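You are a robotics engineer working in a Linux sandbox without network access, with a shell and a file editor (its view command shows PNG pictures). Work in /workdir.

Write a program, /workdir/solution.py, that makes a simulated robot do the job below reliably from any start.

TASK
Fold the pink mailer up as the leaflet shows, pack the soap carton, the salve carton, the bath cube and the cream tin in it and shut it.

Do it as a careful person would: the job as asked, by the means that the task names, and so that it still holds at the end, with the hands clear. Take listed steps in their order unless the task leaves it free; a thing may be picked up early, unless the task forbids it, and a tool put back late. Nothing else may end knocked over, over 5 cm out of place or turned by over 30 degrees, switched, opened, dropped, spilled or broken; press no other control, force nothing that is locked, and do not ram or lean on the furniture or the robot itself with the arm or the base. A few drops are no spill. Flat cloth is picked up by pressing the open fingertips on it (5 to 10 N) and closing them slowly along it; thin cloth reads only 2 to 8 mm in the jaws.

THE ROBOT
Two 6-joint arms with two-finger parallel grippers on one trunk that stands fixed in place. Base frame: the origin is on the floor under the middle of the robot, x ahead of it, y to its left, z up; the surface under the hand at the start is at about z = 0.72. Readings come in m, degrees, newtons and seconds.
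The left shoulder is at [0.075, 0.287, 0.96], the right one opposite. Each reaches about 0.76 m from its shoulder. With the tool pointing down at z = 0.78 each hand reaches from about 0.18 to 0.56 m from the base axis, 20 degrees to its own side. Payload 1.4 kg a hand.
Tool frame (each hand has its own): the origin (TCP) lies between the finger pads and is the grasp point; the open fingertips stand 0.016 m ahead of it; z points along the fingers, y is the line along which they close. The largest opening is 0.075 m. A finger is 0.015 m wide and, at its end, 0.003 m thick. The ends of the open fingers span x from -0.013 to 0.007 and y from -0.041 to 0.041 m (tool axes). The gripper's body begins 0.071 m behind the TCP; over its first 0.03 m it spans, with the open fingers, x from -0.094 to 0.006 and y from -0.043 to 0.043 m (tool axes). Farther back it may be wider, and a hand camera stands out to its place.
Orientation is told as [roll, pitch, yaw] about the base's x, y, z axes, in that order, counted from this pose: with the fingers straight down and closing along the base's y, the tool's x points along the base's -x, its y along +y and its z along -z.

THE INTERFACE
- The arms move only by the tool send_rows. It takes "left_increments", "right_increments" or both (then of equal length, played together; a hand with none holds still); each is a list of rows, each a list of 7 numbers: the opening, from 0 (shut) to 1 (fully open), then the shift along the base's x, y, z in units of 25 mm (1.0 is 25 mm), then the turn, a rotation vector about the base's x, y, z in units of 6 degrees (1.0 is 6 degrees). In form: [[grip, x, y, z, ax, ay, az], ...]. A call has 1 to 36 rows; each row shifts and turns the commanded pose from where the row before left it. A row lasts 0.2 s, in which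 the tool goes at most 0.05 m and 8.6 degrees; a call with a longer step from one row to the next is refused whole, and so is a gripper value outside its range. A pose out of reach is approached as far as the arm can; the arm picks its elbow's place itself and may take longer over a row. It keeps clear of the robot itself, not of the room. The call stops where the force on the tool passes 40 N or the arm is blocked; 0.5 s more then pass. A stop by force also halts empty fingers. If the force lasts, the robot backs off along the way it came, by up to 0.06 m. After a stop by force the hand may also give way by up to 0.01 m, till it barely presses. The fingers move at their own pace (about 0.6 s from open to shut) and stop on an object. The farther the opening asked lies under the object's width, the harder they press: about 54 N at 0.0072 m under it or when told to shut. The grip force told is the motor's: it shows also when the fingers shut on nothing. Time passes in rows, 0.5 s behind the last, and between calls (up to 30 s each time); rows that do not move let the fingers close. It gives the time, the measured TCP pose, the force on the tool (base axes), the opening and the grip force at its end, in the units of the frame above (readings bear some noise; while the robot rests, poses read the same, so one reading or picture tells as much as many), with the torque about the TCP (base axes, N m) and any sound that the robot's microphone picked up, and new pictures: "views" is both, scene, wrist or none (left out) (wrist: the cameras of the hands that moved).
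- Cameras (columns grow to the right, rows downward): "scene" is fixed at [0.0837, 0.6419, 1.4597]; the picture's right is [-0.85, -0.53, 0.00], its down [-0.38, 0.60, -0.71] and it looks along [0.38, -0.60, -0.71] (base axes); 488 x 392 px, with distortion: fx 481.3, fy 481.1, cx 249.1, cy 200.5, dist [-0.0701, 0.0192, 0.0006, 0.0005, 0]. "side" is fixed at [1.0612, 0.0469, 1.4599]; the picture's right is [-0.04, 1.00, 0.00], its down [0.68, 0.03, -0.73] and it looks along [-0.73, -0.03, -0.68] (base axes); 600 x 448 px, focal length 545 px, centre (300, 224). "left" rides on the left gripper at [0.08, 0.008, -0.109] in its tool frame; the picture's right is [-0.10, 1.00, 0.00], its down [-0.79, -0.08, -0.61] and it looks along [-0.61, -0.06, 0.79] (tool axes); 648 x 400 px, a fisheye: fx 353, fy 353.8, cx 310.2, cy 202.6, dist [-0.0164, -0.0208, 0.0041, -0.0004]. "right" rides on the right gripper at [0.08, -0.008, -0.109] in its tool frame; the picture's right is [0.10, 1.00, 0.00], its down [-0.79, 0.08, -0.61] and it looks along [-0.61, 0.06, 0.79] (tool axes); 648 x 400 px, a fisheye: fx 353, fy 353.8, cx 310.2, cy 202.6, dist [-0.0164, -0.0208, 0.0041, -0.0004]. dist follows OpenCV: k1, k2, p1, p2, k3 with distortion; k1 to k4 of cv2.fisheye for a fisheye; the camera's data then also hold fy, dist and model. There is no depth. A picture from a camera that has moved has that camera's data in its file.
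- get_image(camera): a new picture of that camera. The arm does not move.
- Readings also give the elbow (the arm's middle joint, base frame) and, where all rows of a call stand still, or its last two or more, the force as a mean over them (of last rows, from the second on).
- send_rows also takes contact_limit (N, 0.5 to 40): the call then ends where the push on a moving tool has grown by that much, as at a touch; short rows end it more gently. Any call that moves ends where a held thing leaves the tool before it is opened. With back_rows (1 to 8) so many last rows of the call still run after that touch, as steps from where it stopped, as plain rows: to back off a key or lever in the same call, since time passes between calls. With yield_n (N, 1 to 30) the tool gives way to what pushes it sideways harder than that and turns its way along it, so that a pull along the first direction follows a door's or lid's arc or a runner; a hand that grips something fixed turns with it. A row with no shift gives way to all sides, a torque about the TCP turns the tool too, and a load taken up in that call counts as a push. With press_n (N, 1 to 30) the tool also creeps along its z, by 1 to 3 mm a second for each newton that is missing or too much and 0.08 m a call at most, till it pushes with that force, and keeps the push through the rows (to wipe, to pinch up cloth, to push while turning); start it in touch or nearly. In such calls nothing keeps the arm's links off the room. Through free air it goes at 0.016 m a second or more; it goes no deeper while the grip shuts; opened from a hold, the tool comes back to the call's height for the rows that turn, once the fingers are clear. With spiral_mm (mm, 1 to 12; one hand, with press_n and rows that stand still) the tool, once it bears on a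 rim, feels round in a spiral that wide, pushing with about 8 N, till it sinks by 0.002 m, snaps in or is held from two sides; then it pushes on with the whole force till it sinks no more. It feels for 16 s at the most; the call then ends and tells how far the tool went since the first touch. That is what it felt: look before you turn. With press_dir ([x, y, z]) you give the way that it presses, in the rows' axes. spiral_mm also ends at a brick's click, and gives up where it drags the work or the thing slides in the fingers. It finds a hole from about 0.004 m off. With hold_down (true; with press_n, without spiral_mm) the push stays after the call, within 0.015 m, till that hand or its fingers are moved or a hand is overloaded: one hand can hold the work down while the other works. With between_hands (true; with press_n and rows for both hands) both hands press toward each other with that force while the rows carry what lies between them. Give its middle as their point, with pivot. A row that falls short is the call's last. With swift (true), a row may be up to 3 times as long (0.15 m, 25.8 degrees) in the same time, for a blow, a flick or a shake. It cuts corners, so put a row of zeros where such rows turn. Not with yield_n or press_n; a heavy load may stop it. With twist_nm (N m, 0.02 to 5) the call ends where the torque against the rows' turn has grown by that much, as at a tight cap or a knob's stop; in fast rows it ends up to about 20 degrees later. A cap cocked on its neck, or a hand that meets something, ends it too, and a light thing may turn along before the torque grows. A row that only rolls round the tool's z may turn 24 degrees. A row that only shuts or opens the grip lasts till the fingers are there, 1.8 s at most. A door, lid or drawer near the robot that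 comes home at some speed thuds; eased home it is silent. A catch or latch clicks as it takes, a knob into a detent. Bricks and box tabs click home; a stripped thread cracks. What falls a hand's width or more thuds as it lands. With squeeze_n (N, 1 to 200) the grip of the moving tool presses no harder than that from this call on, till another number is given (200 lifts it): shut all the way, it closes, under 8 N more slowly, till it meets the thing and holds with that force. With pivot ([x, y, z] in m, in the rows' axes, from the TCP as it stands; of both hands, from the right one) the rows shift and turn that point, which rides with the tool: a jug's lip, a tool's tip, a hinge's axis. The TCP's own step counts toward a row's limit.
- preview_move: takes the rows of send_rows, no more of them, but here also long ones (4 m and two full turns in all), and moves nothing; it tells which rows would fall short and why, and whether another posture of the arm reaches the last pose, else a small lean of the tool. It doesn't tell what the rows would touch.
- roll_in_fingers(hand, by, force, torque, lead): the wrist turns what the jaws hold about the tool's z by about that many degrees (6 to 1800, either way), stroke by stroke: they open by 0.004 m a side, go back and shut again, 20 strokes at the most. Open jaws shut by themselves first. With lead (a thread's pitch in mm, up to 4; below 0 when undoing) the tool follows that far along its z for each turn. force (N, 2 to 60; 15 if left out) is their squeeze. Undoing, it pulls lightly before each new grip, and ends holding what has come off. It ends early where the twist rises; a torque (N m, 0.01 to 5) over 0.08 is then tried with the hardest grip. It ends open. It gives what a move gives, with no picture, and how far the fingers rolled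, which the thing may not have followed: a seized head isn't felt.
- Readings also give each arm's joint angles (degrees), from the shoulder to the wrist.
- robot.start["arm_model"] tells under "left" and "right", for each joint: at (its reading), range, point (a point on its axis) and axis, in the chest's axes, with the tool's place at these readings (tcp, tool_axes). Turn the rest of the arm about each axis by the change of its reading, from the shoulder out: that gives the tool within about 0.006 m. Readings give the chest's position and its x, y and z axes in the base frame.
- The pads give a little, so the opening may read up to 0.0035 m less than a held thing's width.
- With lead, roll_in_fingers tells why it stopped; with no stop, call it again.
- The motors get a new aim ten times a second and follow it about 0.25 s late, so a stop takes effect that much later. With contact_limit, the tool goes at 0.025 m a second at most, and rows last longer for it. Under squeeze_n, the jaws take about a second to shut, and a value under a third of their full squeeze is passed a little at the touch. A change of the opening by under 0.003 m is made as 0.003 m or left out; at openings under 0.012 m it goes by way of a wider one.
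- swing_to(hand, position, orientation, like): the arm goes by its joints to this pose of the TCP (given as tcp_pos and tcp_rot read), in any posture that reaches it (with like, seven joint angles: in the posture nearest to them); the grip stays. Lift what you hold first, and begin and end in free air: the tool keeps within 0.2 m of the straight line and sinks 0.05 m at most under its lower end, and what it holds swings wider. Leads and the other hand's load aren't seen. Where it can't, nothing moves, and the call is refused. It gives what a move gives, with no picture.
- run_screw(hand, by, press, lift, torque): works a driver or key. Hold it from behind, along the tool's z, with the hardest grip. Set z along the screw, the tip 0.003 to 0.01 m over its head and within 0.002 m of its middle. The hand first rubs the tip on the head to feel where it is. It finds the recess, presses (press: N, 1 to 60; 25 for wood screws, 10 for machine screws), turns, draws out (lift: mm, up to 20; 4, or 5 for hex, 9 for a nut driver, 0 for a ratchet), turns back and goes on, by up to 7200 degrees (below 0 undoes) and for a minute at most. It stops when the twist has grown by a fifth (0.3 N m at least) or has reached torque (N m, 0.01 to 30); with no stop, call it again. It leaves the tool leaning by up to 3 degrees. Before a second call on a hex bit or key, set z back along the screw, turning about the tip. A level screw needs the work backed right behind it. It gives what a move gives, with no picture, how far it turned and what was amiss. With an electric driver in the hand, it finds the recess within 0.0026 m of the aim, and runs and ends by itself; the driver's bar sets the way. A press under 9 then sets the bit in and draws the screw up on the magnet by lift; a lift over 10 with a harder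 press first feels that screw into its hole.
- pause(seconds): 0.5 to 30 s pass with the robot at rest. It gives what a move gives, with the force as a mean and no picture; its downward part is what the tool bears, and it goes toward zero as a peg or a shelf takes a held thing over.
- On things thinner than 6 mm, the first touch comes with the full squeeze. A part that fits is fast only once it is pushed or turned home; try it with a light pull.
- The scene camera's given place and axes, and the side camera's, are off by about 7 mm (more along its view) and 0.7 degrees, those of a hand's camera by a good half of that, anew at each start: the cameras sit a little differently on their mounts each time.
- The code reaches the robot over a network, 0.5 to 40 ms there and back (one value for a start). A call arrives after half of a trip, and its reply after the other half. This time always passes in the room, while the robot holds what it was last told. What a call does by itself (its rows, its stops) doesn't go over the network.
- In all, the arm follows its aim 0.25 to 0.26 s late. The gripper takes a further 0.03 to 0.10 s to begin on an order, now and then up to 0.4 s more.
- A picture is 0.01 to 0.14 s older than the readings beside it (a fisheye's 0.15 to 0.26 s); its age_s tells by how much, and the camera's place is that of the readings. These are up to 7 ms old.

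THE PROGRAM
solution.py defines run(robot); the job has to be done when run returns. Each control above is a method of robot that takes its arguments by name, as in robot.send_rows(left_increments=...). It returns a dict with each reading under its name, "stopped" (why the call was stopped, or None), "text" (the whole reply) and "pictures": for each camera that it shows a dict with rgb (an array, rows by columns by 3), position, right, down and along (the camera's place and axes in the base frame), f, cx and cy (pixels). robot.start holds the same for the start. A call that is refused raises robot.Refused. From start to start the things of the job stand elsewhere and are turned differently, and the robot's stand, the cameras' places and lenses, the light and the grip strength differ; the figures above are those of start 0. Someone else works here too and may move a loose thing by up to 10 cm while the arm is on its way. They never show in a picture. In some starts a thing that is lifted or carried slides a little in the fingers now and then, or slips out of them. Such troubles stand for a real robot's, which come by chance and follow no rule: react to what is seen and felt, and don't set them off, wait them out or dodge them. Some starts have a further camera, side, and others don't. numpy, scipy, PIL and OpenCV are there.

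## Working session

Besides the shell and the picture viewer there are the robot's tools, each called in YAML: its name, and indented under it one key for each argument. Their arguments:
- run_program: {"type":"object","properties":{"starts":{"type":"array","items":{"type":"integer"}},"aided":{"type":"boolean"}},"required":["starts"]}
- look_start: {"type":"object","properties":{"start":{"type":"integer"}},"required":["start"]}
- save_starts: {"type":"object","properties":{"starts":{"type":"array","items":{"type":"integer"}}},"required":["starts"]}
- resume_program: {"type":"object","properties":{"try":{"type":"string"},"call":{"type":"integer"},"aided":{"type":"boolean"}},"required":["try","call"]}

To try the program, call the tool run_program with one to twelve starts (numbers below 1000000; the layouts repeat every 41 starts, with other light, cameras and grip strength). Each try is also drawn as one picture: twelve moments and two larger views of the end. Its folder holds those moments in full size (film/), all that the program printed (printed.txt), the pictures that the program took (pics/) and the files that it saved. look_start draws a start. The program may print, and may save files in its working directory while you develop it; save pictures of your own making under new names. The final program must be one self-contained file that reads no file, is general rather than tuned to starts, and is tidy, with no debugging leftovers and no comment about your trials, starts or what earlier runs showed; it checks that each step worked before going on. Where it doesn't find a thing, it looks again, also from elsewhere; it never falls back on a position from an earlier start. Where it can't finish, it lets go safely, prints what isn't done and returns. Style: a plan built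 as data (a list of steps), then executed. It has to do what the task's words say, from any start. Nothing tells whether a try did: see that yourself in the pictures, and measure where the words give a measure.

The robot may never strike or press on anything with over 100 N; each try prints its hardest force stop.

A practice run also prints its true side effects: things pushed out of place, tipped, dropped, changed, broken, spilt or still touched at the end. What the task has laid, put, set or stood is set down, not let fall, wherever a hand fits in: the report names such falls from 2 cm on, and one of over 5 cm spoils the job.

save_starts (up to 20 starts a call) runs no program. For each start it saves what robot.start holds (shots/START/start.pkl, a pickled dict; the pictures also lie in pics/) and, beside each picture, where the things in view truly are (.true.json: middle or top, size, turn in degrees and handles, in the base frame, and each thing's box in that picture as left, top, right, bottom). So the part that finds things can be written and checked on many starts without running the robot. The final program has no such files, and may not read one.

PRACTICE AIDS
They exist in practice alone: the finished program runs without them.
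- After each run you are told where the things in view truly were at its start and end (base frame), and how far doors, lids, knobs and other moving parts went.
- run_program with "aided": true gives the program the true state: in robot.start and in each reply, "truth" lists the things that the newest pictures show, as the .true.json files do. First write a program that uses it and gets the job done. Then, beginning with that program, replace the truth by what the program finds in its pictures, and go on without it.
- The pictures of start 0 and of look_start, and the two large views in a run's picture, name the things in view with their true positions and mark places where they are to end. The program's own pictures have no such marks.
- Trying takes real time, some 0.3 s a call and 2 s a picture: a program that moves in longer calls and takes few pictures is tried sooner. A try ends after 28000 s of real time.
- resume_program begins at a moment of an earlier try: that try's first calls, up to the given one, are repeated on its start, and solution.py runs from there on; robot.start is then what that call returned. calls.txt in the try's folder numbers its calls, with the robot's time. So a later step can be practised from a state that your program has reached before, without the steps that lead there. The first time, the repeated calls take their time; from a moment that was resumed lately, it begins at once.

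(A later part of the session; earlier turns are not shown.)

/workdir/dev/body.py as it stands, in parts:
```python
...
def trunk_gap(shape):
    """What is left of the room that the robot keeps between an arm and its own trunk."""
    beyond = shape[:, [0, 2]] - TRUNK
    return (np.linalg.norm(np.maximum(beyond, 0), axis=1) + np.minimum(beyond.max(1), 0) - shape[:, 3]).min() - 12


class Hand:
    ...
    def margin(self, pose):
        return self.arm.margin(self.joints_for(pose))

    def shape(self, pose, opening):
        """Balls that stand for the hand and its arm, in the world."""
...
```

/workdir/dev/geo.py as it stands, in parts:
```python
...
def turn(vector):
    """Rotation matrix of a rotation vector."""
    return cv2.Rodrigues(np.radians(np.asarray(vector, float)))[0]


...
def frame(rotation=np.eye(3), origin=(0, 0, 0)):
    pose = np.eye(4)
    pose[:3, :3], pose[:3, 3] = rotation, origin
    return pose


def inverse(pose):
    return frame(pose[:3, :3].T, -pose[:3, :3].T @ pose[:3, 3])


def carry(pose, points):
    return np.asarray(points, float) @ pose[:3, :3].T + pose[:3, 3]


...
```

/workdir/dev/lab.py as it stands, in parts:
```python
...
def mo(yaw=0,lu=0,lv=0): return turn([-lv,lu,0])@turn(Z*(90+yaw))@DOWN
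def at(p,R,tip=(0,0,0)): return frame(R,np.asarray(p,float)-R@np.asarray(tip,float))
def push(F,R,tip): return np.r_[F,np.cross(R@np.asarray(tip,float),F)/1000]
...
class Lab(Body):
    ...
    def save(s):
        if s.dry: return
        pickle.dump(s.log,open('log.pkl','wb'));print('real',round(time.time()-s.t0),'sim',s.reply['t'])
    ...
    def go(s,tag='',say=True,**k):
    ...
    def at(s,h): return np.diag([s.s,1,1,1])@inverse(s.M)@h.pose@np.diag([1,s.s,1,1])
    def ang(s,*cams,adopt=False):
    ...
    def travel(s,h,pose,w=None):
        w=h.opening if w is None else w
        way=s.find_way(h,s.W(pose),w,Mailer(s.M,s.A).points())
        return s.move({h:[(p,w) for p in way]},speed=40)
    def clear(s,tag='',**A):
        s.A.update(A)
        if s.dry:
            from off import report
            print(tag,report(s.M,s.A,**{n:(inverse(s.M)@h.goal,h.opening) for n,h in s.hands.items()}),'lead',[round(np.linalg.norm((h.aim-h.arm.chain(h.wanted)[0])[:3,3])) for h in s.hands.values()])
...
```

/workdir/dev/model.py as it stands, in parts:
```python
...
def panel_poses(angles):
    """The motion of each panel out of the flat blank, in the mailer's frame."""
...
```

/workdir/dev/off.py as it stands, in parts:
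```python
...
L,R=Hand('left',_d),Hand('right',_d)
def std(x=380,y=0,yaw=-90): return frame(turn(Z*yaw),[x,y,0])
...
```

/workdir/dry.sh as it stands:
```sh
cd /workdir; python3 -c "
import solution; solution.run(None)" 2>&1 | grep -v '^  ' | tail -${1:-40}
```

run_program:
  starts: [37]
  aided: true

```text
start 37: the program ran to its end; ended at 32 s after 14 calls; force stops 0; side effects: none; picture: runs/044_start37/film.png
truly, at the start (base frame, m): pink mailer middle [0.366, -0.018, 0.721], turned -85.0 degrees; soap carton middle [0.311, 0.261, 0.73], turned -88.0 degrees; pink mailer inside top [0.37, -0.017, 0.723], turned -85.0 degrees; salve carton middle [0.319, -0.34, 0.73], turned -75.0 degrees; bath cube middle [0.396, 0.298, 0.731], turned -88.0 degrees; cream tin middle [0.391, -0.326, 0.729], turned -92.0 degrees; pink mailer left outer wall middle [0.354, 0.109, 0.721], turned to -0.0 degrees (shut 90.0, open 0.0); pink mailer left wall top middle [0.351, 0.141, 0.721], turned to 0.0 degrees (shut 90.0, open 0.0); pink mailer left front ear middle [0.274, 0.092, 0.721], turned to -0.0 degrees (shut 90.0, open 0.0); pink mailer right inner wall middle [0.384, -0.209, 0.721], turned to 0.0 degrees (shut 90.0, open 0.0); pink mailer right wall top middle [0.381, -0.177, 0.721], turned to 0.0 degrees (shut 90.0, open 0.0); pink mailer left inner wall middle [0.348, 0.173, 0.721], turned to 0.0 degrees (shut 90.0, open 0.0); pink mailer right front ear middle [0.296, -0.144, 0.721], turned to -0.0 degrees (shut 90.0, open 0.0); pink mailer right outer wall middle [0.378, -0.145, 0.721], turned to -0.0 degrees (shut 90.0, open 0.0); pink mailer left back ear middle [0.436, 0.108, 0.721], turned to 0.0 degrees (shut 90.0, open 0.0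); pink mailer front wall middle [0.284, -0.026, 0.721], turned to 0.0 degrees (shut 90.0, open 0.0)
truly, at the end (base frame, m): pink mailer middle [0.36, -0.009, 0.722], turned -78.0 degrees; soap carton middle [0.311, 0.261, 0.73], turned -88.0 degrees; pink mailer inside top [0.363, -0.008, 0.723], turned -78.0 degrees; salve carton middle [0.319, -0.34, 0.73], turned -75.0 degrees; bath cube middle [0.396, 0.298, 0.731], turned -88.0 degrees; cream tin middle [0.391, -0.326, 0.729], turned -92.0 degrees; pink mailer left lid wing middle [0.499, 0.13, 0.726], turned to 13.2 degrees (shut 90.0, open 0.0); pink mailer left back ear middle [0.415, 0.124, 0.722], turned to 0.1 degrees (shut 90.0, open 0.0); pink mailer lid middle [0.521, 0.025, 0.721], turned to 0.0 degrees (shut 90.0, open 0.0); pink mailer tuck flap middle [0.597, 0.041, 0.722], turned to 0.0 degrees (shut 90.0, open 0.0); pink mailer back wall middle [0.441, 0.008, 0.722], turned to -0.0 degrees (shut 90.0, open 0.0); pink mailer left outer wall middle [0.333, 0.116, 0.722], turned to 0.0 degrees (shut 90.0, open 0.0); pink mailer right inner wall middle [0.399, -0.196, 0.722], turned to -0.0 degrees (shut 90.0, open 0.0); pink mailer right wall top middle [0.392, -0.165, 0.722], turned to -0.0 degrees (shut 90.0, open 0.0); pink mailer left wall top middle [0.327, 0.148, 0.722], turned to -0.0 degrees (shut 90.0, open 0.0); pink mailer right front ear middle [0.304, -0.142, 0.722], turned to 0.0 degrees (shut 90.0, open 0.0)
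truly, parts that move: pink mailer left outer wall turns from 90 (shut) to 0 (open) degrees: -0 at the start, -0 to -0 on the way, 0 at the end; pink mailer left wall top turns from 90 (shut) to 0 (open) degrees: 0 at the start, 0 to 0 on the way, -0 at the end; pink mailer left front ear turns from 90 (shut) to 0 (open) degrees: -0 at the start, -0 to -0 on the way, 0 at the end; pink mailer right inner wall turns from 90 (shut) to 0 (open) degrees: 0 at the start, 0 to 0 on the way, -0 at the end; pink mailer right wall top turns from 90 (shut) to 0 (open) degrees: 0 at the start, 0 to 0 on the way, -0 at the end; pink mailer left inner wall turns from 90 (shut) to 0 (open) degrees: 0 at the start, 0 to 0 on the way, -0 at the end; pink mailer right front ear turns from 90 (shut) to 0 (open) degrees: -0 at the start, -0 to -0 on the way, 0 at the end; pink mailer right outer wall turns from 90 (shut) to 0 (open) degrees: -0 at the start, -0 to -0 on the way, 0 at the end
    5 at [5.7 4.5] -8 z0.722 t0 {}
7 set [ 75.  145.    0.3] [114.5 208.3  -3. ] w 74.7 0.0 8 shut [ 78.9 151.1  -0.1] [110.8 203.1  -2.8] w 61.1 6.8 9 load [ 80.7 150.6  -4.1] [112.7 202.6  -7. ] w 61.1 6.8 10 grip [ 80.8 150.5  -4.1] [112.8 202.5  -7. ] w 61.1 6.0 11 top [ 78.7 150.4  -1. ] [106.6 199.1  16.3] w 58.8 9.0     12 at [5.6 3.1] 2 z0.722 t0 {'wingL': 36.5}
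    14 at [5.6 3.1] 2 z0.722 t0 {'wingL': 13.2}
real 56 sim 31.6
```

```bash
cd /workdir/dev; cat > /tmp/t.py <<'E'
from off import *
import itertools
def first_hit(b):
    # least direction of the lid at which it meets the balls
    k=(abs(b[:,0])-b[:,3]<90);q=b[k];r=np.hypot(q[:,1]-54,q[:,2]);k=r-q[:,3]<215
    return (np.degrees(np.arctan2(q[k,2],q[k,1]-54)-np.arcsin((q[k,3]+3)/r[k]))).min()
for x,y,yaw in [(360,9,-102),(340,0,-105),(340,-80,-100),(340,80,-115)]:
    M=std(x,y,yaw);o=[]
    for u,v,hy,lu,lv,w in itertools.product((-75,),(-35,),range(-150,91,30),(-45,-35,-20),(-30,-15,0),(0,36)):
        O=mo(hy,lu,lv);tip=min(((6*a,b*w/2,0) for a in (1,-1) for b in (1,-1)),key=lambda t:(O@t)[2]);P=at([u,v,3],O,tip)
        if L.margin(M@P)<8: continue
        s=L.shape(M@P,w)
        if trunk_gap(s)<15 or (s[:,2]-s[:,3])[40:].min()<10: continue
        o.append((round(first_hit(np.c_[carry(inverse(M),s[:,:3]),s[:,3]])),hy,lu,lv,w,round(trunk_gap(s))))
    print(x,y,yaw,sorted(o)[::-1][:7])
E
python3 - < /tmp/t.py
```

```text
360 9 -102 [(135, 30, -45, -30, 36, 40), (132, -120, -45, -30, 36, 27), (125, 30, -35, -30, 36, 35), (124, 30, -45, -15, 36, 59), (124, -120, -45, -15, 36, 61), (124, -120, -45, -15, 0, 51), (123, 90, -20, -30, 36, 61)]
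340 0 -105 [(135, 30, -45, -30, 36, 28), (132, -120, -45, -30, 36, 22), (125, 30, -35, -30, 36, 23), (124, 30, -45, -15, 36, 47), (124, -120, -45, -15, 36, 61), (124, -120, -45, -15, 0, 37), (123, 90, -20, -30, 36, 61)]
340 -80 -100 [(135, 30, -45, -30, 36, 15), (129, -120, -35, -30, 36, 27), (127, -150, -45, -15, 36, 38), (125, -120, -20, -30, 36, 27), (124, 30, -45, -15, 36, 33), (124, -120, -45, -15, 36, 53), (124, -120, -45, -15, 0, 26)]
340 80 -115 [(135, 30, -45, -30, 36, 58), (125, 30, -35, -30, 36, 49), (124, 30, -45, -15, 36, 61), (123, 90, -20, -30, 36, 61), (123, 60, -20, -30, 36, 41), (123, 60, -20, -30, 0, 32), (119, -90, -35, -30, 36, 61)]
```

```bash
cd /workdir; cat > solution.py <<'E'
import sys; sys.path.insert(0,'/workdir/dev')
from lab import *
def run(robot):
    B=Lab(robot,resume=('044_start37',14));B.s=-1;B.A['wingL']=13
    B.M=frame(turn(Z*-78),[360,-9,0]);B.ang('side',adopt=True)
    HO=mo(-120,-45,-15);tip=(6,0,0)
    B.travel(B.oth,at([-70,-33,30],HO,tip),0);B.go('hold',oth=[at([-70,-33,3],HO,tip),(None,None,push([0,0,-14],HO,tip))],speed=8)
    B.travel(B.own,at([146,172,30],mo(0,40,0)),0);B.go('down',own=[at([146,172,6],mo(0,40,0))],speed=8,wait=1)
    B.go('in',own=[at([128,172,6],mo(0,40,0))],speed=5);B.ang('left');B.clear()
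    def P(u,r,phi,lean,rot,lv=0): return at([u,54+r*math.cos(math.radians(phi)),1.5+r*math.sin(math.radians(phi))],turn([-lv,0,0])@turn(X*rot)@mo(0,lean,0))
    for a in ((122,118,11,50,0),(112,114,22,66,0),(80,105,34,72,0),(78,80,55,72,0),(78,62,75,70,0),(78,55,95,62,0),(78,50,120,52,0)):
        B.go('up',own=[(P(*a),None,turn(X*a[2])@[0,0,1.5])],speed=8,say=False);B.ang('left');B.clear(a,back=a[2]+3,wingL=25)
    B.go('off',oth=[(None,None,[0,0,0]),at([-120,-50,25],HO,tip),at([-190,-60,70],HO,tip)],speed=12,say=False)
    for a,F in (((78,50,132,46,0),3),((78,50,142,42,0),8)):
        B.go('over',own=[(P(*a),None,[0,-.25*F,-F])],speed=6,wait=1);B.ang('left');B.clear(a,back=a[2]+3)
    B.go(own=[(P(78,50,120,52,0),None,[0,0,0]),P(78,52,95,55,0),P(78,52,72,55,0)],speed=8,say=False);B.ang('left')
    B.go(own=[P(160,75,72,50,0)],speed=12,say=False);B.ang('left','side')
    B.save()
E
./dry.sh
```

```text
Traceback (most recent call last):
body.Trouble: the right hand cannot reach [ 333. -154.   41.]
 l m50 z16 bar61 wingL:-1 | r m22 z11 bar51 bottom:-1 front earR:8 | hands 265 lead [5, 79]
(122, 118, 11, 50, 0) l m40 z17 bar61 wingL:5 | r m22 z11 bar51 bottom:-1 front earR:8 | hands 270 lead [13, 79]
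(112, 114, 22, 66, 0) l m24 z12 bar61 wingL:6 | r m22 z11 bar51 bottom:-1 front earR:8 | hands 259 lead [5, 79]
(80, 105, 34, 72, 0) l m21 z18 bar61 lid:-1 wingL:-1 | r m22 z11 bar51 bottom:-1 front earR:8 | hands 221 lead [12, 79]
(78, 80, 55, 72, 0) l m23 z25 bar61 lid:-1 wingL:-1 | r m22 z11 bar51 bottom:-1 front earR:8 | hands 191 lead [9, 79]
(78, 62, 75, 70, 0) l m25 z23 bar61 back:1 lid:1 back earL:5 wingL:-1 | r m22 z11 bar51 bottom:-1 front earR:8 | hands 174 lead [9, 79]
(78, 55, 95, 62, 0) l m33 z30 bar61 back:1 lid:1 back earL:3 wingL:-1 | r m22 z11 bar51 bottom:-1 front earR:8 | hands 164 lead [9, 79]
(78, 50, 120, 52, 0) l m43 z35 bar61 back:-1 lid:-1 back earL:2 wingL:2 | r m22 z11 bar51 bottom:-1 lid:2 tuck:6 front earR:8 wingR:-1 | hands 144 lead [10, 79]
TROUBLE the right hand cannot reach [ 333. -154.   41.]
```

```bash
cd /workdir; sed -i 's/at(\[-120,-50,25\],HO,tip),at(\[-190,-60,70\],HO,tip)/at([-105,-40,25],HO,tip),at([-150,-40,50],mo(-90,-40,-5),tip)/' solution.py; ./dry.sh 4
```

```text
(78, 55, 95, 62, 0) l m33 z30 bar61 back:1 lid:1 back earL:3 wingL:-1 | r m22 z11 bar51 bottom:-1 front earR:8 | hands 164 lead [9, 79]
(78, 50, 120, 52, 0) l m43 z35 bar61 back:-1 lid:-1 back earL:2 wingL:2 | r m22 z11 bar51 bottom:-1 lid:2 tuck:6 front earR:8 wingR:-1 | hands 144 lead [10, 79]
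(78, 50, 132, 46, 0) l m47 z38 bar61 back:-1 lid:0 back earL:4 wingL:4 | r m29 z67 bar61 wingR:3 | hands 203 lead [10, 4]
(78, 50, 142, 42, 0) l m47 z39 bar61 back:-1 lid:0 back earL:6 wingL:3 | r m29 z67 bar61 wingR:3 | hands 198 lead [37, 4]
```

resume_program:
  try: "044_start37"
  call: 14
  aided: true

```text
start 37: the program ran to its end; ended at 66 s after 31 calls; force stops 0; side effects: none; picture: runs/045_start37/film.png
truly, at the start (base frame, m): pink mailer middle [0.366, -0.018, 0.721], turned -85.0 degrees; soap carton middle [0.311, 0.261, 0.73], turned -88.0 degrees; pink mailer inside top [0.37, -0.017, 0.723], turned -85.0 degrees; salve carton middle [0.319, -0.34, 0.73], turned -75.0 degrees; bath cube middle [0.396, 0.298, 0.731], turned -88.0 degrees; cream tin middle [0.391, -0.326, 0.729], turned -92.0 degrees; pink mailer left outer wall middle [0.354, 0.109, 0.721], turned to -0.0 degrees (shut 90.0, open 0.0); pink mailer left wall top middle [0.351, 0.141, 0.721], turned to 0.0 degrees (shut 90.0, open 0.0); pink mailer left front ear middle [0.274, 0.092, 0.721], turned to -0.0 degrees (shut 90.0, open 0.0); pink mailer right inner wall middle [0.384, -0.209, 0.721], turned to 0.0 degrees (shut 90.0, open 0.0); pink mailer right wall top middle [0.381, -0.177, 0.721], turned to 0.0 degrees (shut 90.0, open 0.0); pink mailer left inner wall middle [0.348, 0.173, 0.721], turned to 0.0 degrees (shut 90.0, open 0.0); pink mailer right front ear middle [0.296, -0.144, 0.721], turned to -0.0 degrees (shut 90.0, open 0.0); pink mailer right outer wall middle [0.378, -0.145, 0.721], turned to -0.0 degrees (shut 90.0, open 0.0); pink mailer left back ear middle [0.436, 0.108, 0.721], turned to 0.0 degrees (shut 90.0, open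 0.0); pink mailer front wall middle [0.284, -0.026, 0.721], turned to 0.0 degrees (shut 90.0, open 0.0)
truly, at the end (base frame, m): pink mailer middle [0.364, -0.01, 0.722], turned -81.0 degrees; soap carton middle [0.311, 0.261, 0.73], turned -88.0 degrees; pink mailer inside top [0.368, -0.009, 0.723], turned -81.0 degrees; salve carton middle [0.319, -0.34, 0.73], turned -75.0 degrees; bath cube middle [0.396, 0.298, 0.731], turned -88.0 degrees; cream tin middle [0.391, -0.326, 0.729], turned -92.0 degrees; pink mailer right wall top middle [0.39, -0.168, 0.722], turned to -0.0 degrees (shut 90.0, open 0.0); pink mailer right outer wall middle [0.385, -0.136, 0.722], turned to 0.0 degrees (shut 90.0, open 0.0); pink mailer right inner wall middle [0.395, -0.199, 0.722], turned to -0.0 degrees (shut 90.0, open 0.0); pink mailer right front ear middle [0.303, -0.14, 0.722], turned to 0.0 degrees (shut 90.0, open 0.0); pink mailer left back ear middle [0.426, 0.12, 0.722], turned to 0.1 degrees (shut 90.0, open 0.0); pink mailer left inner wall middle [0.334, 0.179, 0.722], turned to -0.0 degrees (shut 90.0, open 0.0); pink mailer left wall top middle [0.339, 0.148, 0.722], turned to -0.0 degrees (shut 90.0, open 0.0); pink mailer left outer wall middle [0.344, 0.116, 0.722], turned to 0.0 degrees (shut 90.0, open 0.0); pink mailer right back ear middle [0.464, -0.114, 0.722], turned to 0.1 degrees (shut 90.0, open 0.0); pink mailer left lid wing middle [0.511, 0.121, 0.731], turned to 28.0 degrees (shut 90.0, open 0.0)
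truly, parts that move: pink mailer left outer wall turns from 90 (shut) to 0 (open) degrees: -0 at the start, -0 to -0 on the way, 0 at the end; pink mailer left wall top turns from 90 (shut) to 0 (open) degrees: 0 at the start, 0 to 0 on the way, -0 at the end; pink mailer left front ear turns from 90 (shut) to 0 (open) degrees: -0 at the start, -0 to -0 on the way, 0 at the end; pink mailer right inner wall turns from 90 (shut) to 0 (open) degrees: 0 at the start, 0 to 0 on the way, -0 at the end; pink mailer right wall top turns from 90 (shut) to 0 (open) degrees: 0 at the start, 0 to 0 on the way, -0 at the end; pink mailer left inner wall turns from 90 (shut) to 0 (open) degrees: 0 at the start, 0 to 0 on the way, -0 at the end; pink mailer right front ear turns from 90 (shut) to 0 (open) degrees: -0 at the start, -0 to -0 on the way, 0 at the end; pink mailer right outer wall turns from 90 (shut) to 0 (open) degrees: -0 at the start, -0 to -0 on the way, 0 at the end
    15 at [0. 0.] 0 z0.722 t0 {}
17 hold r [-66.4 -37.6   4.7] off [-0.3 -1.2 -1.2] w 0.0
19 down l [147.  170.2   5.1] off [ 1.  -1.8 -0.9] w 0.0
20 in l [130.1 170.2   4.5] off [ 2.1 -1.8 -1.5] w 0.0
    21 at [0. 0.] 0 z0.721 t0 {}
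    23 at [0. 0.] 0 z0.721 t0 {'wingL': 28.0, 'back': 2.3}
    25 at [0.2 1. ] -1 z0.722 t0 {'wingL': 40.7, 'lid': 3.4, 'back': 6.7}
    27 at [1.8 3.7] -3 z0.721 t0 {'wingL': 28.0, 'lid': -0.1, 'back': 0.1}
    29 at [1.8 3.7] -3 z0.721 t0 {'wingL': 28.0, 'back': 0.1}
    31 at [1.8 3.7] -3 z0.721 t0 {'back': 0.1, 'wingL': 28.0}
    33 at [1.8 3.7] -3 z0.721 t0 {'back': 0.1}
    35 at [1.8 3.7] -3 z0.721 t0 {}
37 over l [85.9 11.1 27.3] off [  7.9  -9.5 -11.4] w 0.0
    38 at [1.8 3.7] -3 z0.722 t0 {'back': 0.1}
39 over l [100.5  -7.4   9. ] off [ 22.5 -22.  -23.2] w 0.0
    40 at [1.8 3.7] -3 z0.722 t0 {}
    42 at [1.8 3.7] -3 z0.722 t0 {'back': 0.1, 'wingL': 28.0}
    45 at [1.8 3.7] -3 z0.722 t0 {}
real 66 sim 65.6
```

```bash
cd /workdir; cat > solution.py <<'E'
import sys; sys.path.insert(0,'/workdir/dev')
from lab import *
def run(robot):
    B=Lab(robot,resume=('045_start37',21));B.s=-1
    HO=mo(-120,-45,-15);tip=(6,0,0)
    for u,z,lean in ((120,17,50),(108,22,55),(94,20,54),(78,20,54)):
        B.go(own=[at([u,170,z],mo(0,lean,0))],speed=6,say=False);B.ang('left');B.clear()
    def P(u,r,phi,lean,rot,lv=0): return at([u,54+r*math.cos(math.radians(phi)),1.5+r*math.sin(math.radians(phi))],turn([-lv,0,0])@turn(X*rot)@mo(0,lean,0))
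    for a in ((76,108,28,70,0),(76,80,52,72,0),(76,62,75,70,0),(76,55,95,62,0),(76,50,120,52,0)):
        B.go('up',own=[(P(*a),None,turn(X*a[2])@[0,0,1.5])],speed=8,say=False);B.ang('left');B.clear(a,back=a[2]+3,wingL=25)
    B.go('off',oth=[(None,None,[0,0,0]),at([-105,-40,25],HO,tip),at([-150,-40,50],mo(-90,-40,-5),tip)],speed=12,say=False)
    for a,F in (((76,50,132,46,0),2.5),((76,50,142,42,0),6)):
        B.go('over',own=[(P(*a),None,[0,-.25*F,-F])],speed=6,wait=1);B.ang('left');B.clear(a,back=a[2]+3)
    B.go(own=[(P(76,50,120,52,0),None,[0,0,0]),P(76,52,95,55,0),P(76,52,70,55,0)],speed=8,say=False);B.ang('left')
    B.go(own=[P(160,75,70,50,0)],speed=12,say=False);B.ang('left','side')
    B.save()
E
./dry.sh | head -4
```

```text
 l m40 z10 bar61 wingL:4 | r m22 z11 bar51 bottom:-1 front earR:8 | hands 269 lead [7, 79]
 l m35 z7 bar61 wingL:11 | r m22 z11 bar51 bottom:-1 front earR:8 | hands 263 lead [8, 79]
 l m37 z7 bar61  | r m22 z11 bar51 bottom:-1 front earR:8 | hands 254 lead [6, 79]
 l m37 z7 bar61  | r m22 z11 bar51 bottom:-1 front earR:8 | hands 244 lead [6, 79]
```

resume_program:
  try: "045_start37"
  call: 21
  aided: true

```text
start 37: the program ran to its end; ended at 68 s after 28 calls; force stops 0; side effects: none; picture: runs/046_start37/film.png
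truly, at the start (base frame, m): pink mailer middle [0.366, -0.018, 0.721], turned -85.0 degrees; soap carton middle [0.311, 0.261, 0.73], turned -88.0 degrees; pink mailer inside top [0.37, -0.017, 0.723], turned -85.0 degrees; salve carton middle [0.319, -0.34, 0.73], turned -75.0 degrees; bath cube middle [0.396, 0.298, 0.731], turned -88.0 degrees; cream tin middle [0.391, -0.326, 0.729], turned -92.0 degrees; pink mailer left outer wall middle [0.354, 0.109, 0.721], turned to -0.0 degrees (shut 90.0, open 0.0); pink mailer left wall top middle [0.351, 0.141, 0.721], turned to 0.0 degrees (shut 90.0, open 0.0); pink mailer left front ear middle [0.274, 0.092, 0.721], turned to -0.0 degrees (shut 90.0, open 0.0); pink mailer right inner wall middle [0.384, -0.209, 0.721], turned to 0.0 degrees (shut 90.0, open 0.0); pink mailer right wall top middle [0.381, -0.177, 0.721], turned to 0.0 degrees (shut 90.0, open 0.0); pink mailer left inner wall middle [0.348, 0.173, 0.721], turned to 0.0 degrees (shut 90.0, open 0.0); pink mailer right front ear middle [0.296, -0.144, 0.721], turned to -0.0 degrees (shut 90.0, open 0.0); pink mailer right outer wall middle [0.378, -0.145, 0.721], turned to -0.0 degrees (shut 90.0, open 0.0); pink mailer left back ear middle [0.436, 0.108, 0.721], turned to 0.0 degrees (shut 90.0, open 0.0); pink mailer front wall middle [0.284, -0.026, 0.721], turned to 0.0 degrees (shut 90.0, open 0.0)
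truly, at the end (base frame, m): pink mailer middle [0.373, -0.012, 0.722], turned -86.0 degrees; soap carton middle [0.311, 0.261, 0.73], turned -88.0 degrees; pink mailer inside top [0.377, -0.012, 0.723], turned -86.0 degrees; salve carton middle [0.319, -0.34, 0.73], turned -75.0 degrees; bath cube middle [0.396, 0.298, 0.731], turned -88.0 degrees; cream tin middle [0.391, -0.326, 0.729], turned -92.0 degrees; pink mailer right wall top middle [0.384, -0.172, 0.722], turned to -0.0 degrees (shut 90.0, open 0.0); pink mailer right outer wall middle [0.382, -0.14, 0.722], turned to 0.0 degrees (shut 90.0, open 0.0); pink mailer right inner wall middle [0.386, -0.204, 0.722], turned to -0.0 degrees (shut 90.0, open 0.0); pink mailer right front ear middle [0.3, -0.136, 0.722], turned to 0.0 degrees (shut 90.0, open 0.0); pink mailer left inner wall middle [0.359, 0.179, 0.722], turned to -0.0 degrees (shut 90.0, open 0.0); pink mailer left wall top middle [0.362, 0.147, 0.722], turned to -0.0 degrees (shut 90.0, open 0.0); pink mailer left outer wall middle [0.364, 0.115, 0.722], turned to 0.0 degrees (shut 90.0, open 0.0); pink mailer left back ear middle [0.446, 0.112, 0.722], turned to 0.1 degrees (shut 90.0, open 0.0); pink mailer right back ear middle [0.462, -0.125, 0.722], turned to 0.0 degrees (shut 90.0, open 0.0); pink mailer left front ear middle [0.283, 0.1, 0.722], turned to 0.0 degrees (shut 90.0, open 0.0)
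truly, parts that move: pink mailer left outer wall turns from 90 (shut) to 0 (open) degrees: -0 at the start, -0 to -0 on the way, 0 at the end; pink mailer left wall top turns from 90 (shut) to 0 (open) degrees: 0 at the start, 0 to 0 on the way, -0 at the end; pink mailer left front ear turns from 90 (shut) to 0 (open) degrees: -0 at the start, -0 to -0 on the way, 0 at the end; pink mailer right inner wall turns from 90 (shut) to 0 (open) degrees: 0 at the start, 0 to 0 on the way, -0 at the end; pink mailer right wall top turns from 90 (shut) to 0 (open) degrees: 0 at the start, 0 to 0 on the way, -0 at the end; pink mailer left inner wall turns from 90 (shut) to 0 (open) degrees: 0 at the start, 0 to 0 on the way, -0 at the end; pink mailer right front ear turns from 90 (shut) to 0 (open) degrees: -0 at the start, -0 to -0 on the way, 0 at the end; pink mailer right outer wall turns from 90 (shut) to 0 (open) degrees: -0 at the start, -0 to -0 on the way, 0 at the end
    23 at [0.2 1. ] -1 z0.721 t0 {'wingL': 20.3}
    25 at [1.6 2.7] -2 z0.721 t0 {'wingL': 27.4}
    27 at [3.4 6.4] -4 z0.721 t0 {'wingL': 30.5}
    29 at [ 5.2 10.1] -7 z0.721 t0 {'wingL': 35.0}
    31 at [ 5.6 12.1] -8 z0.721 t0 {'wingL': 55.5, 'lid': 3.3}
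    33 at [ 5.6 12.1] -8 z0.721 t0 {}
    35 at [ 5.6 12.1] -8 z0.721 t0 {}
    37 at [ 5.6 12.1] -8 z0.721 t0 {}
    39 at [ 5.6 12.1] -8 z0.721 t0 {}
41 over l [83.  12.8 28.6] off [  7.   -7.7 -10. ] w 0.0
    42 at [ 5.6 12.1] -8 z0.722 t0 {}
43 over l [92.6 -0.7 12.8] off [ 16.6 -15.3 -19.5] w 0.0
    44 at [ 5.6 12.1] -8 z0.722 t0 {}
    46 at [ 5.6 12.1] -8 z0.722 t0 {'back': -0.0}
    49 at [ 5.6 12.1] -8 z0.722 t0 {}
real 51 sim 68.0
```

```bash
cd /workdir/dev; cat > /tmp/t.py <<'E'
from off import *
def hand(phi,om,sg,l=32,r=33): return panel_poses({'back':phi,'back earR':om})['back earR']@at([95+l,54+r,1.35],turn(Z*sg)@mo(0,90,0))
def q(M,phi,om,sg):
    P=M@hand(phi,om,sg);m=R.margin(P)
    if m<0: return m
    s=R.shape(P,2);return min(m,(s[:,2]-s[:,3])[40:].min()*1.0,trunk_gap(s))
for x,y,yaw in [(390,0,-90),(390,0,-110),(350,0,-70),(350,0,-90),(350,0,-110),(350,80,-100),(350,-80,-100)]:
    M=std(x,y,yaw);print(x,y,yaw)
    for sg in (15,25,35,45):
        o=[]
        for phi in (0,30,60,90,110,125,140):
            oms=range(-40,61,10) if phi>0 else (40,45,50)
            ok=[om for om in oms if q(M,phi,om,sg)>4];o.append(f'{ok[0]}..{ok[-1]}' if ok else '-')
        print('   ',sg,*[f'{a:9}' for a in o])
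E
python3 - < /tmp/t.py
```

```text
390 0 -90
    15 45..50    30..60    30..60    -         -         -         -        
    25 -         30..60    10..60    -         -10..-10  -10..-10  -        
    35 -         30..60    0..60     -20..60   -20..10   -20..0    -20..-10 
    45 -         60..60    0..60     -20..60   -30..40   -30..20   -30..-10 
390 0 -110
    15 45..50    30..60    30..60    -         -         -30..-20  -30..-20 
    25 -         30..60    10..60    -         -40..-10  -40..-10  -40..-20 
    35 -         20..60    0..60     -40..60   -40..10   -40..-10  -40..-20 
    45 -         20..60    -20..60   -40..60   -40..40   -40..0    -40..-10 
350 0 -70
    15 -         30..60    30..60    -         -         -         -        
    25 -         40..60    20..60    -         -         -         -        
    35 -         60..60    20..60    0..60     0..10     0..0      -        
    45 -         -         20..60    -10..60   -10..40   -10..20   -10..-10 
350 0 -90
    15 45..50    30..60    30..60    -         -         -         -        
    25 -         30..60    10..60    -         -10..-10  -10..-10  -        
    35 -         20..60    0..60     -20..60   -20..10   -20..0    -20..-10 
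    45 -         40..60    0..60     -30..60   -30..40   -30..10   -30..-10 
350 0 -110
    15 45..50    30..60    30..60    -         -         -30..-20  -40..-20 
    25 -         30..60    10..60    -         -40..-10  -40..-10  -40..-20 
    35 -         20..60    0..60     -40..40   -40..0    -40..-10  -40..-20 
    45 -         20..60    -20..60   -40..50   -40..30   -40..0    -40..-20 
350 80 -100
    15 45..50    30..60    30..60    -         -         -30..-20  -40..-20 
    25 -         30..60    10..60    -         -40..-10  -40..-10  -40..-20 
    35 -         20..60    0..60     -40..60   -40..10   -40..0    -40..-20 
    45 -         20..60    -20..60   -40..60   -40..40   -40..10   -40..-10 
350 -80 -100
    15 45..50    30..60    30..60    -         -         -         -        
    25 -         30..60    10..60    -         -         -         -        
    35 -         20..60    0..60     -10..60   -10..10   -20..0    -20..-10 
    45 -         20..60    -10..60   -20..60   -20..30   -30..0    -30..-10 
```

```bash
cd /workdir/dev; cat > /tmp/t.py <<'E'
from off import *
def hand(wall,phi,om,sg,l=30,r=40):
    s=1 if wall=='back' else -1
    return panel_poses({wall:phi,wall+' earR':om})[wall+' earR']@at([95+l,s*(54+r),1.35],turn(Z*sg*s)@mo(0,90,0))
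def q(M,*a):
    P=M@hand(*a);m=R.margin(P)
    if m<0: return m
    s=R.shape(P,2);u=carry(inverse(M),s[:,:3])[:,0]
    return min(m,(s[:,2]-s[:,3]-20*(u+s[:,3]>240))[40:].min()*1.0,trunk_gap(s))
for wall,sgs in (('back',(28,35)),('front',(40,55))):
  for x,y,yaw in [(410,0,-90),(390,0,-105),(350,0,-90),(350,0,-105),(310,0,-100),(350,90,-105),(350,-90,-100)]:
    M=std(x,y,yaw)
    for sg in sgs:
        o=[]
        for phi in (0,15,30,60,90,110,125,140):
            ok=[om for om in range(-45,86,5) if q(M,wall,phi,om,sg)>4];o.append(f'{ok[0]}..{ok[-1]}' if ok else '-')
        print(wall[0],x,y,yaw,sg,*[f'{a:8}' for a in o])
E
python3 - < /tmp/t.py
```

```text
b 410 0 -90 28 -        -        25..85   15..85   55..85   -15..-15 -15..-10 -15..-10
b 410 0 -90 35 -        -        40..85   5..85    -20..85  -20..5   -25..0   -25..-10
b 390 0 -105 28 60..65   30..85   20..85   15..85   55..85   -35..-15 -40..-10 -40..-15
b 390 0 -105 35 -        35..85   20..85   5..85    -35..85  -40..5   -45..0   -45..-15
b 350 0 -90 28 -        30..85   20..85   15..85   55..85   -15..-15 -20..-10 -20..-10
b 350 0 -90 35 -        50..70   20..85   5..85    -20..85  -25..5   -25..0   -25..-10
b 350 0 -105 28 60..85   30..85   20..85   15..85   55..60   -35..-15 -40..-10 -45..-20
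b 350 0 -105 35 -        35..85   20..85   5..85    -35..60  -40..5   -45..-5  -45..-20
b 310 0 -100 28 60..85   30..85   20..85   15..85   -        -30..-15 -35..-10 -40..-20
b 310 0 -100 35 70..75   35..85   20..85   5..85    -30..45  -40..5   -45..-5  -45..-20
b 350 90 -105 28 60..75   30..85   20..85   15..85   55..60   -45..-15 -45..-10 -45..-20
b 350 90 -105 35 -        35..85   20..85   5..85    -45..60  -45..5   -45..0   -45..-15
b 350 -90 -100 28 60..75   30..85   20..85   15..85   80..85   -        -10..-10 -10..-10
b 350 -90 -100 35 -        35..85   20..85   5..85    -15..85  -15..5   -15..0   -15..-10
f 410 0 -90 40 -        -        35..85   35..85   0..0     -        -        -       
f 410 0 -90 55 -        -        40..85   15..85   -10..65  -10..15  -        -       
f 390 0 -105 40 -        -        70..85   35..85   50..70   -        -        -       
f 390 0 -105 55 -        -        -        15..85   10..85   5..15    -        -       
f 350 0 -90 40 -        -        80..85   35..85   0..60    -        -        -       
f 350 0 -90 55 -        -        -        15..85   -5..85   -10..15  -        -       
f 350 0 -105 40 -        -        80..85   35..85   50..85   -        -        -       
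f 350 0 -105 55 -        -        -        30..85   10..85   10..15   -        -       
f 310 0 -100 40 -        -        80..85   40..85   50..85   -        -        -       
f 310 0 -100 55 -        -        -        50..85   10..85   5..15    -        -       
f 350 90 -105 40 -        -        80..85   35..85   50..80   -        -        -       
f 350 90 -105 55 -        -        -        35..85   30..85   -        -        -       
f 350 -90 -100 40 -        -        80..85   35..85   0..80    -        -        -       
f 350 -90 -100 55 -        -        -        20..85   -5..85   -15..15  -        -       
```

```bash
cd /workdir; ls; ls dev; wc -l dev/*.py; cat solution.py; cat dry.sh
```

```text
dev
dry.sh
pics
runs
shots
solution.py
start0
__pycache__
body.py
cal.pkl
cal0.py
cal1.py
cam.py
fit0.py
geo.py
kin.py
lab.py
ls.py
model.py
mont.py
off.py
parts.py
rig.py
  246 dev/body.py
   38 dev/cal0.py
   24 dev/cal1.py
   31 dev/cam.py
   68 dev/fit0.py
  102 dev/geo.py
   66 dev/kin.py
  110 dev/lab.py
   11 dev/ls.py
  107 dev/model.py
   16 dev/mont.py
   24 dev/off.py
   17 dev/parts.py
  108 dev/rig.py
  968 total
import sys; sys.path.insert(0,'/workdir/dev')
from lab import *
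def run(robot):
    B=Lab(robot,resume=('045_start37',21));B.s=-1
    HO=mo(-120,-45,-15);tip=(6,0,0)
    for u,z,lean in ((120,17,50),(108,22,55),(94,20,54),(78,20,54)):
        B.go(own=[at([u,170,z],mo(0,lean,0))],speed=6,say=False);B.ang('left');B.clear()
    def P(u,r,phi,lean,rot,lv=0): return at([u,54+r*math.cos(math.radians(phi)),1.5+r*math.sin(math.radians(phi))],turn([-lv,0,0])@turn(X*rot)@mo(0,lean,0))
    for a in ((76,108,28,70,0),(76,80,52,72,0),(76,62,75,70,0),(76,55,95,62,0),(76,50,120,52,0)):
        B.go('up',own=[(P(*a),None,turn(X*a[2])@[0,0,1.5])],speed=8,say=False);B.ang('left');B.clear(a,back=a[2]+3,wingL=25)
    B.go('off',oth=[(None,None,[0,0,0]),at([-105,-40,25],HO,tip),at([-150,-40,50],mo(-90,-40,-5),tip)],speed=12,say=False)
    for a,F in (((76,50,132,46,0),2.5),((76,50,142,42,0),6)):
        B.go('over',own=[(P(*a),None,[0,-.25*F,-F])],speed=6,wait=1);B.ang('left');B.clear(a,back=a[2]+3)
    B.go(own=[(P(76,50,120,52,0),None,[0,0,0]),P(76,52,95,55,0),P(76,52,70,55,0)],speed=8,say=False);B.ang('left')
    B.go(own=[P(160,75,70,50,0)],speed=12,say=False);B.ang('left','side')
    B.save()
cd /workdir; python3 -c "
import solution; solution.run(None)" 2>&1 | grep -v '^  ' | tail -${1:-40}
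```

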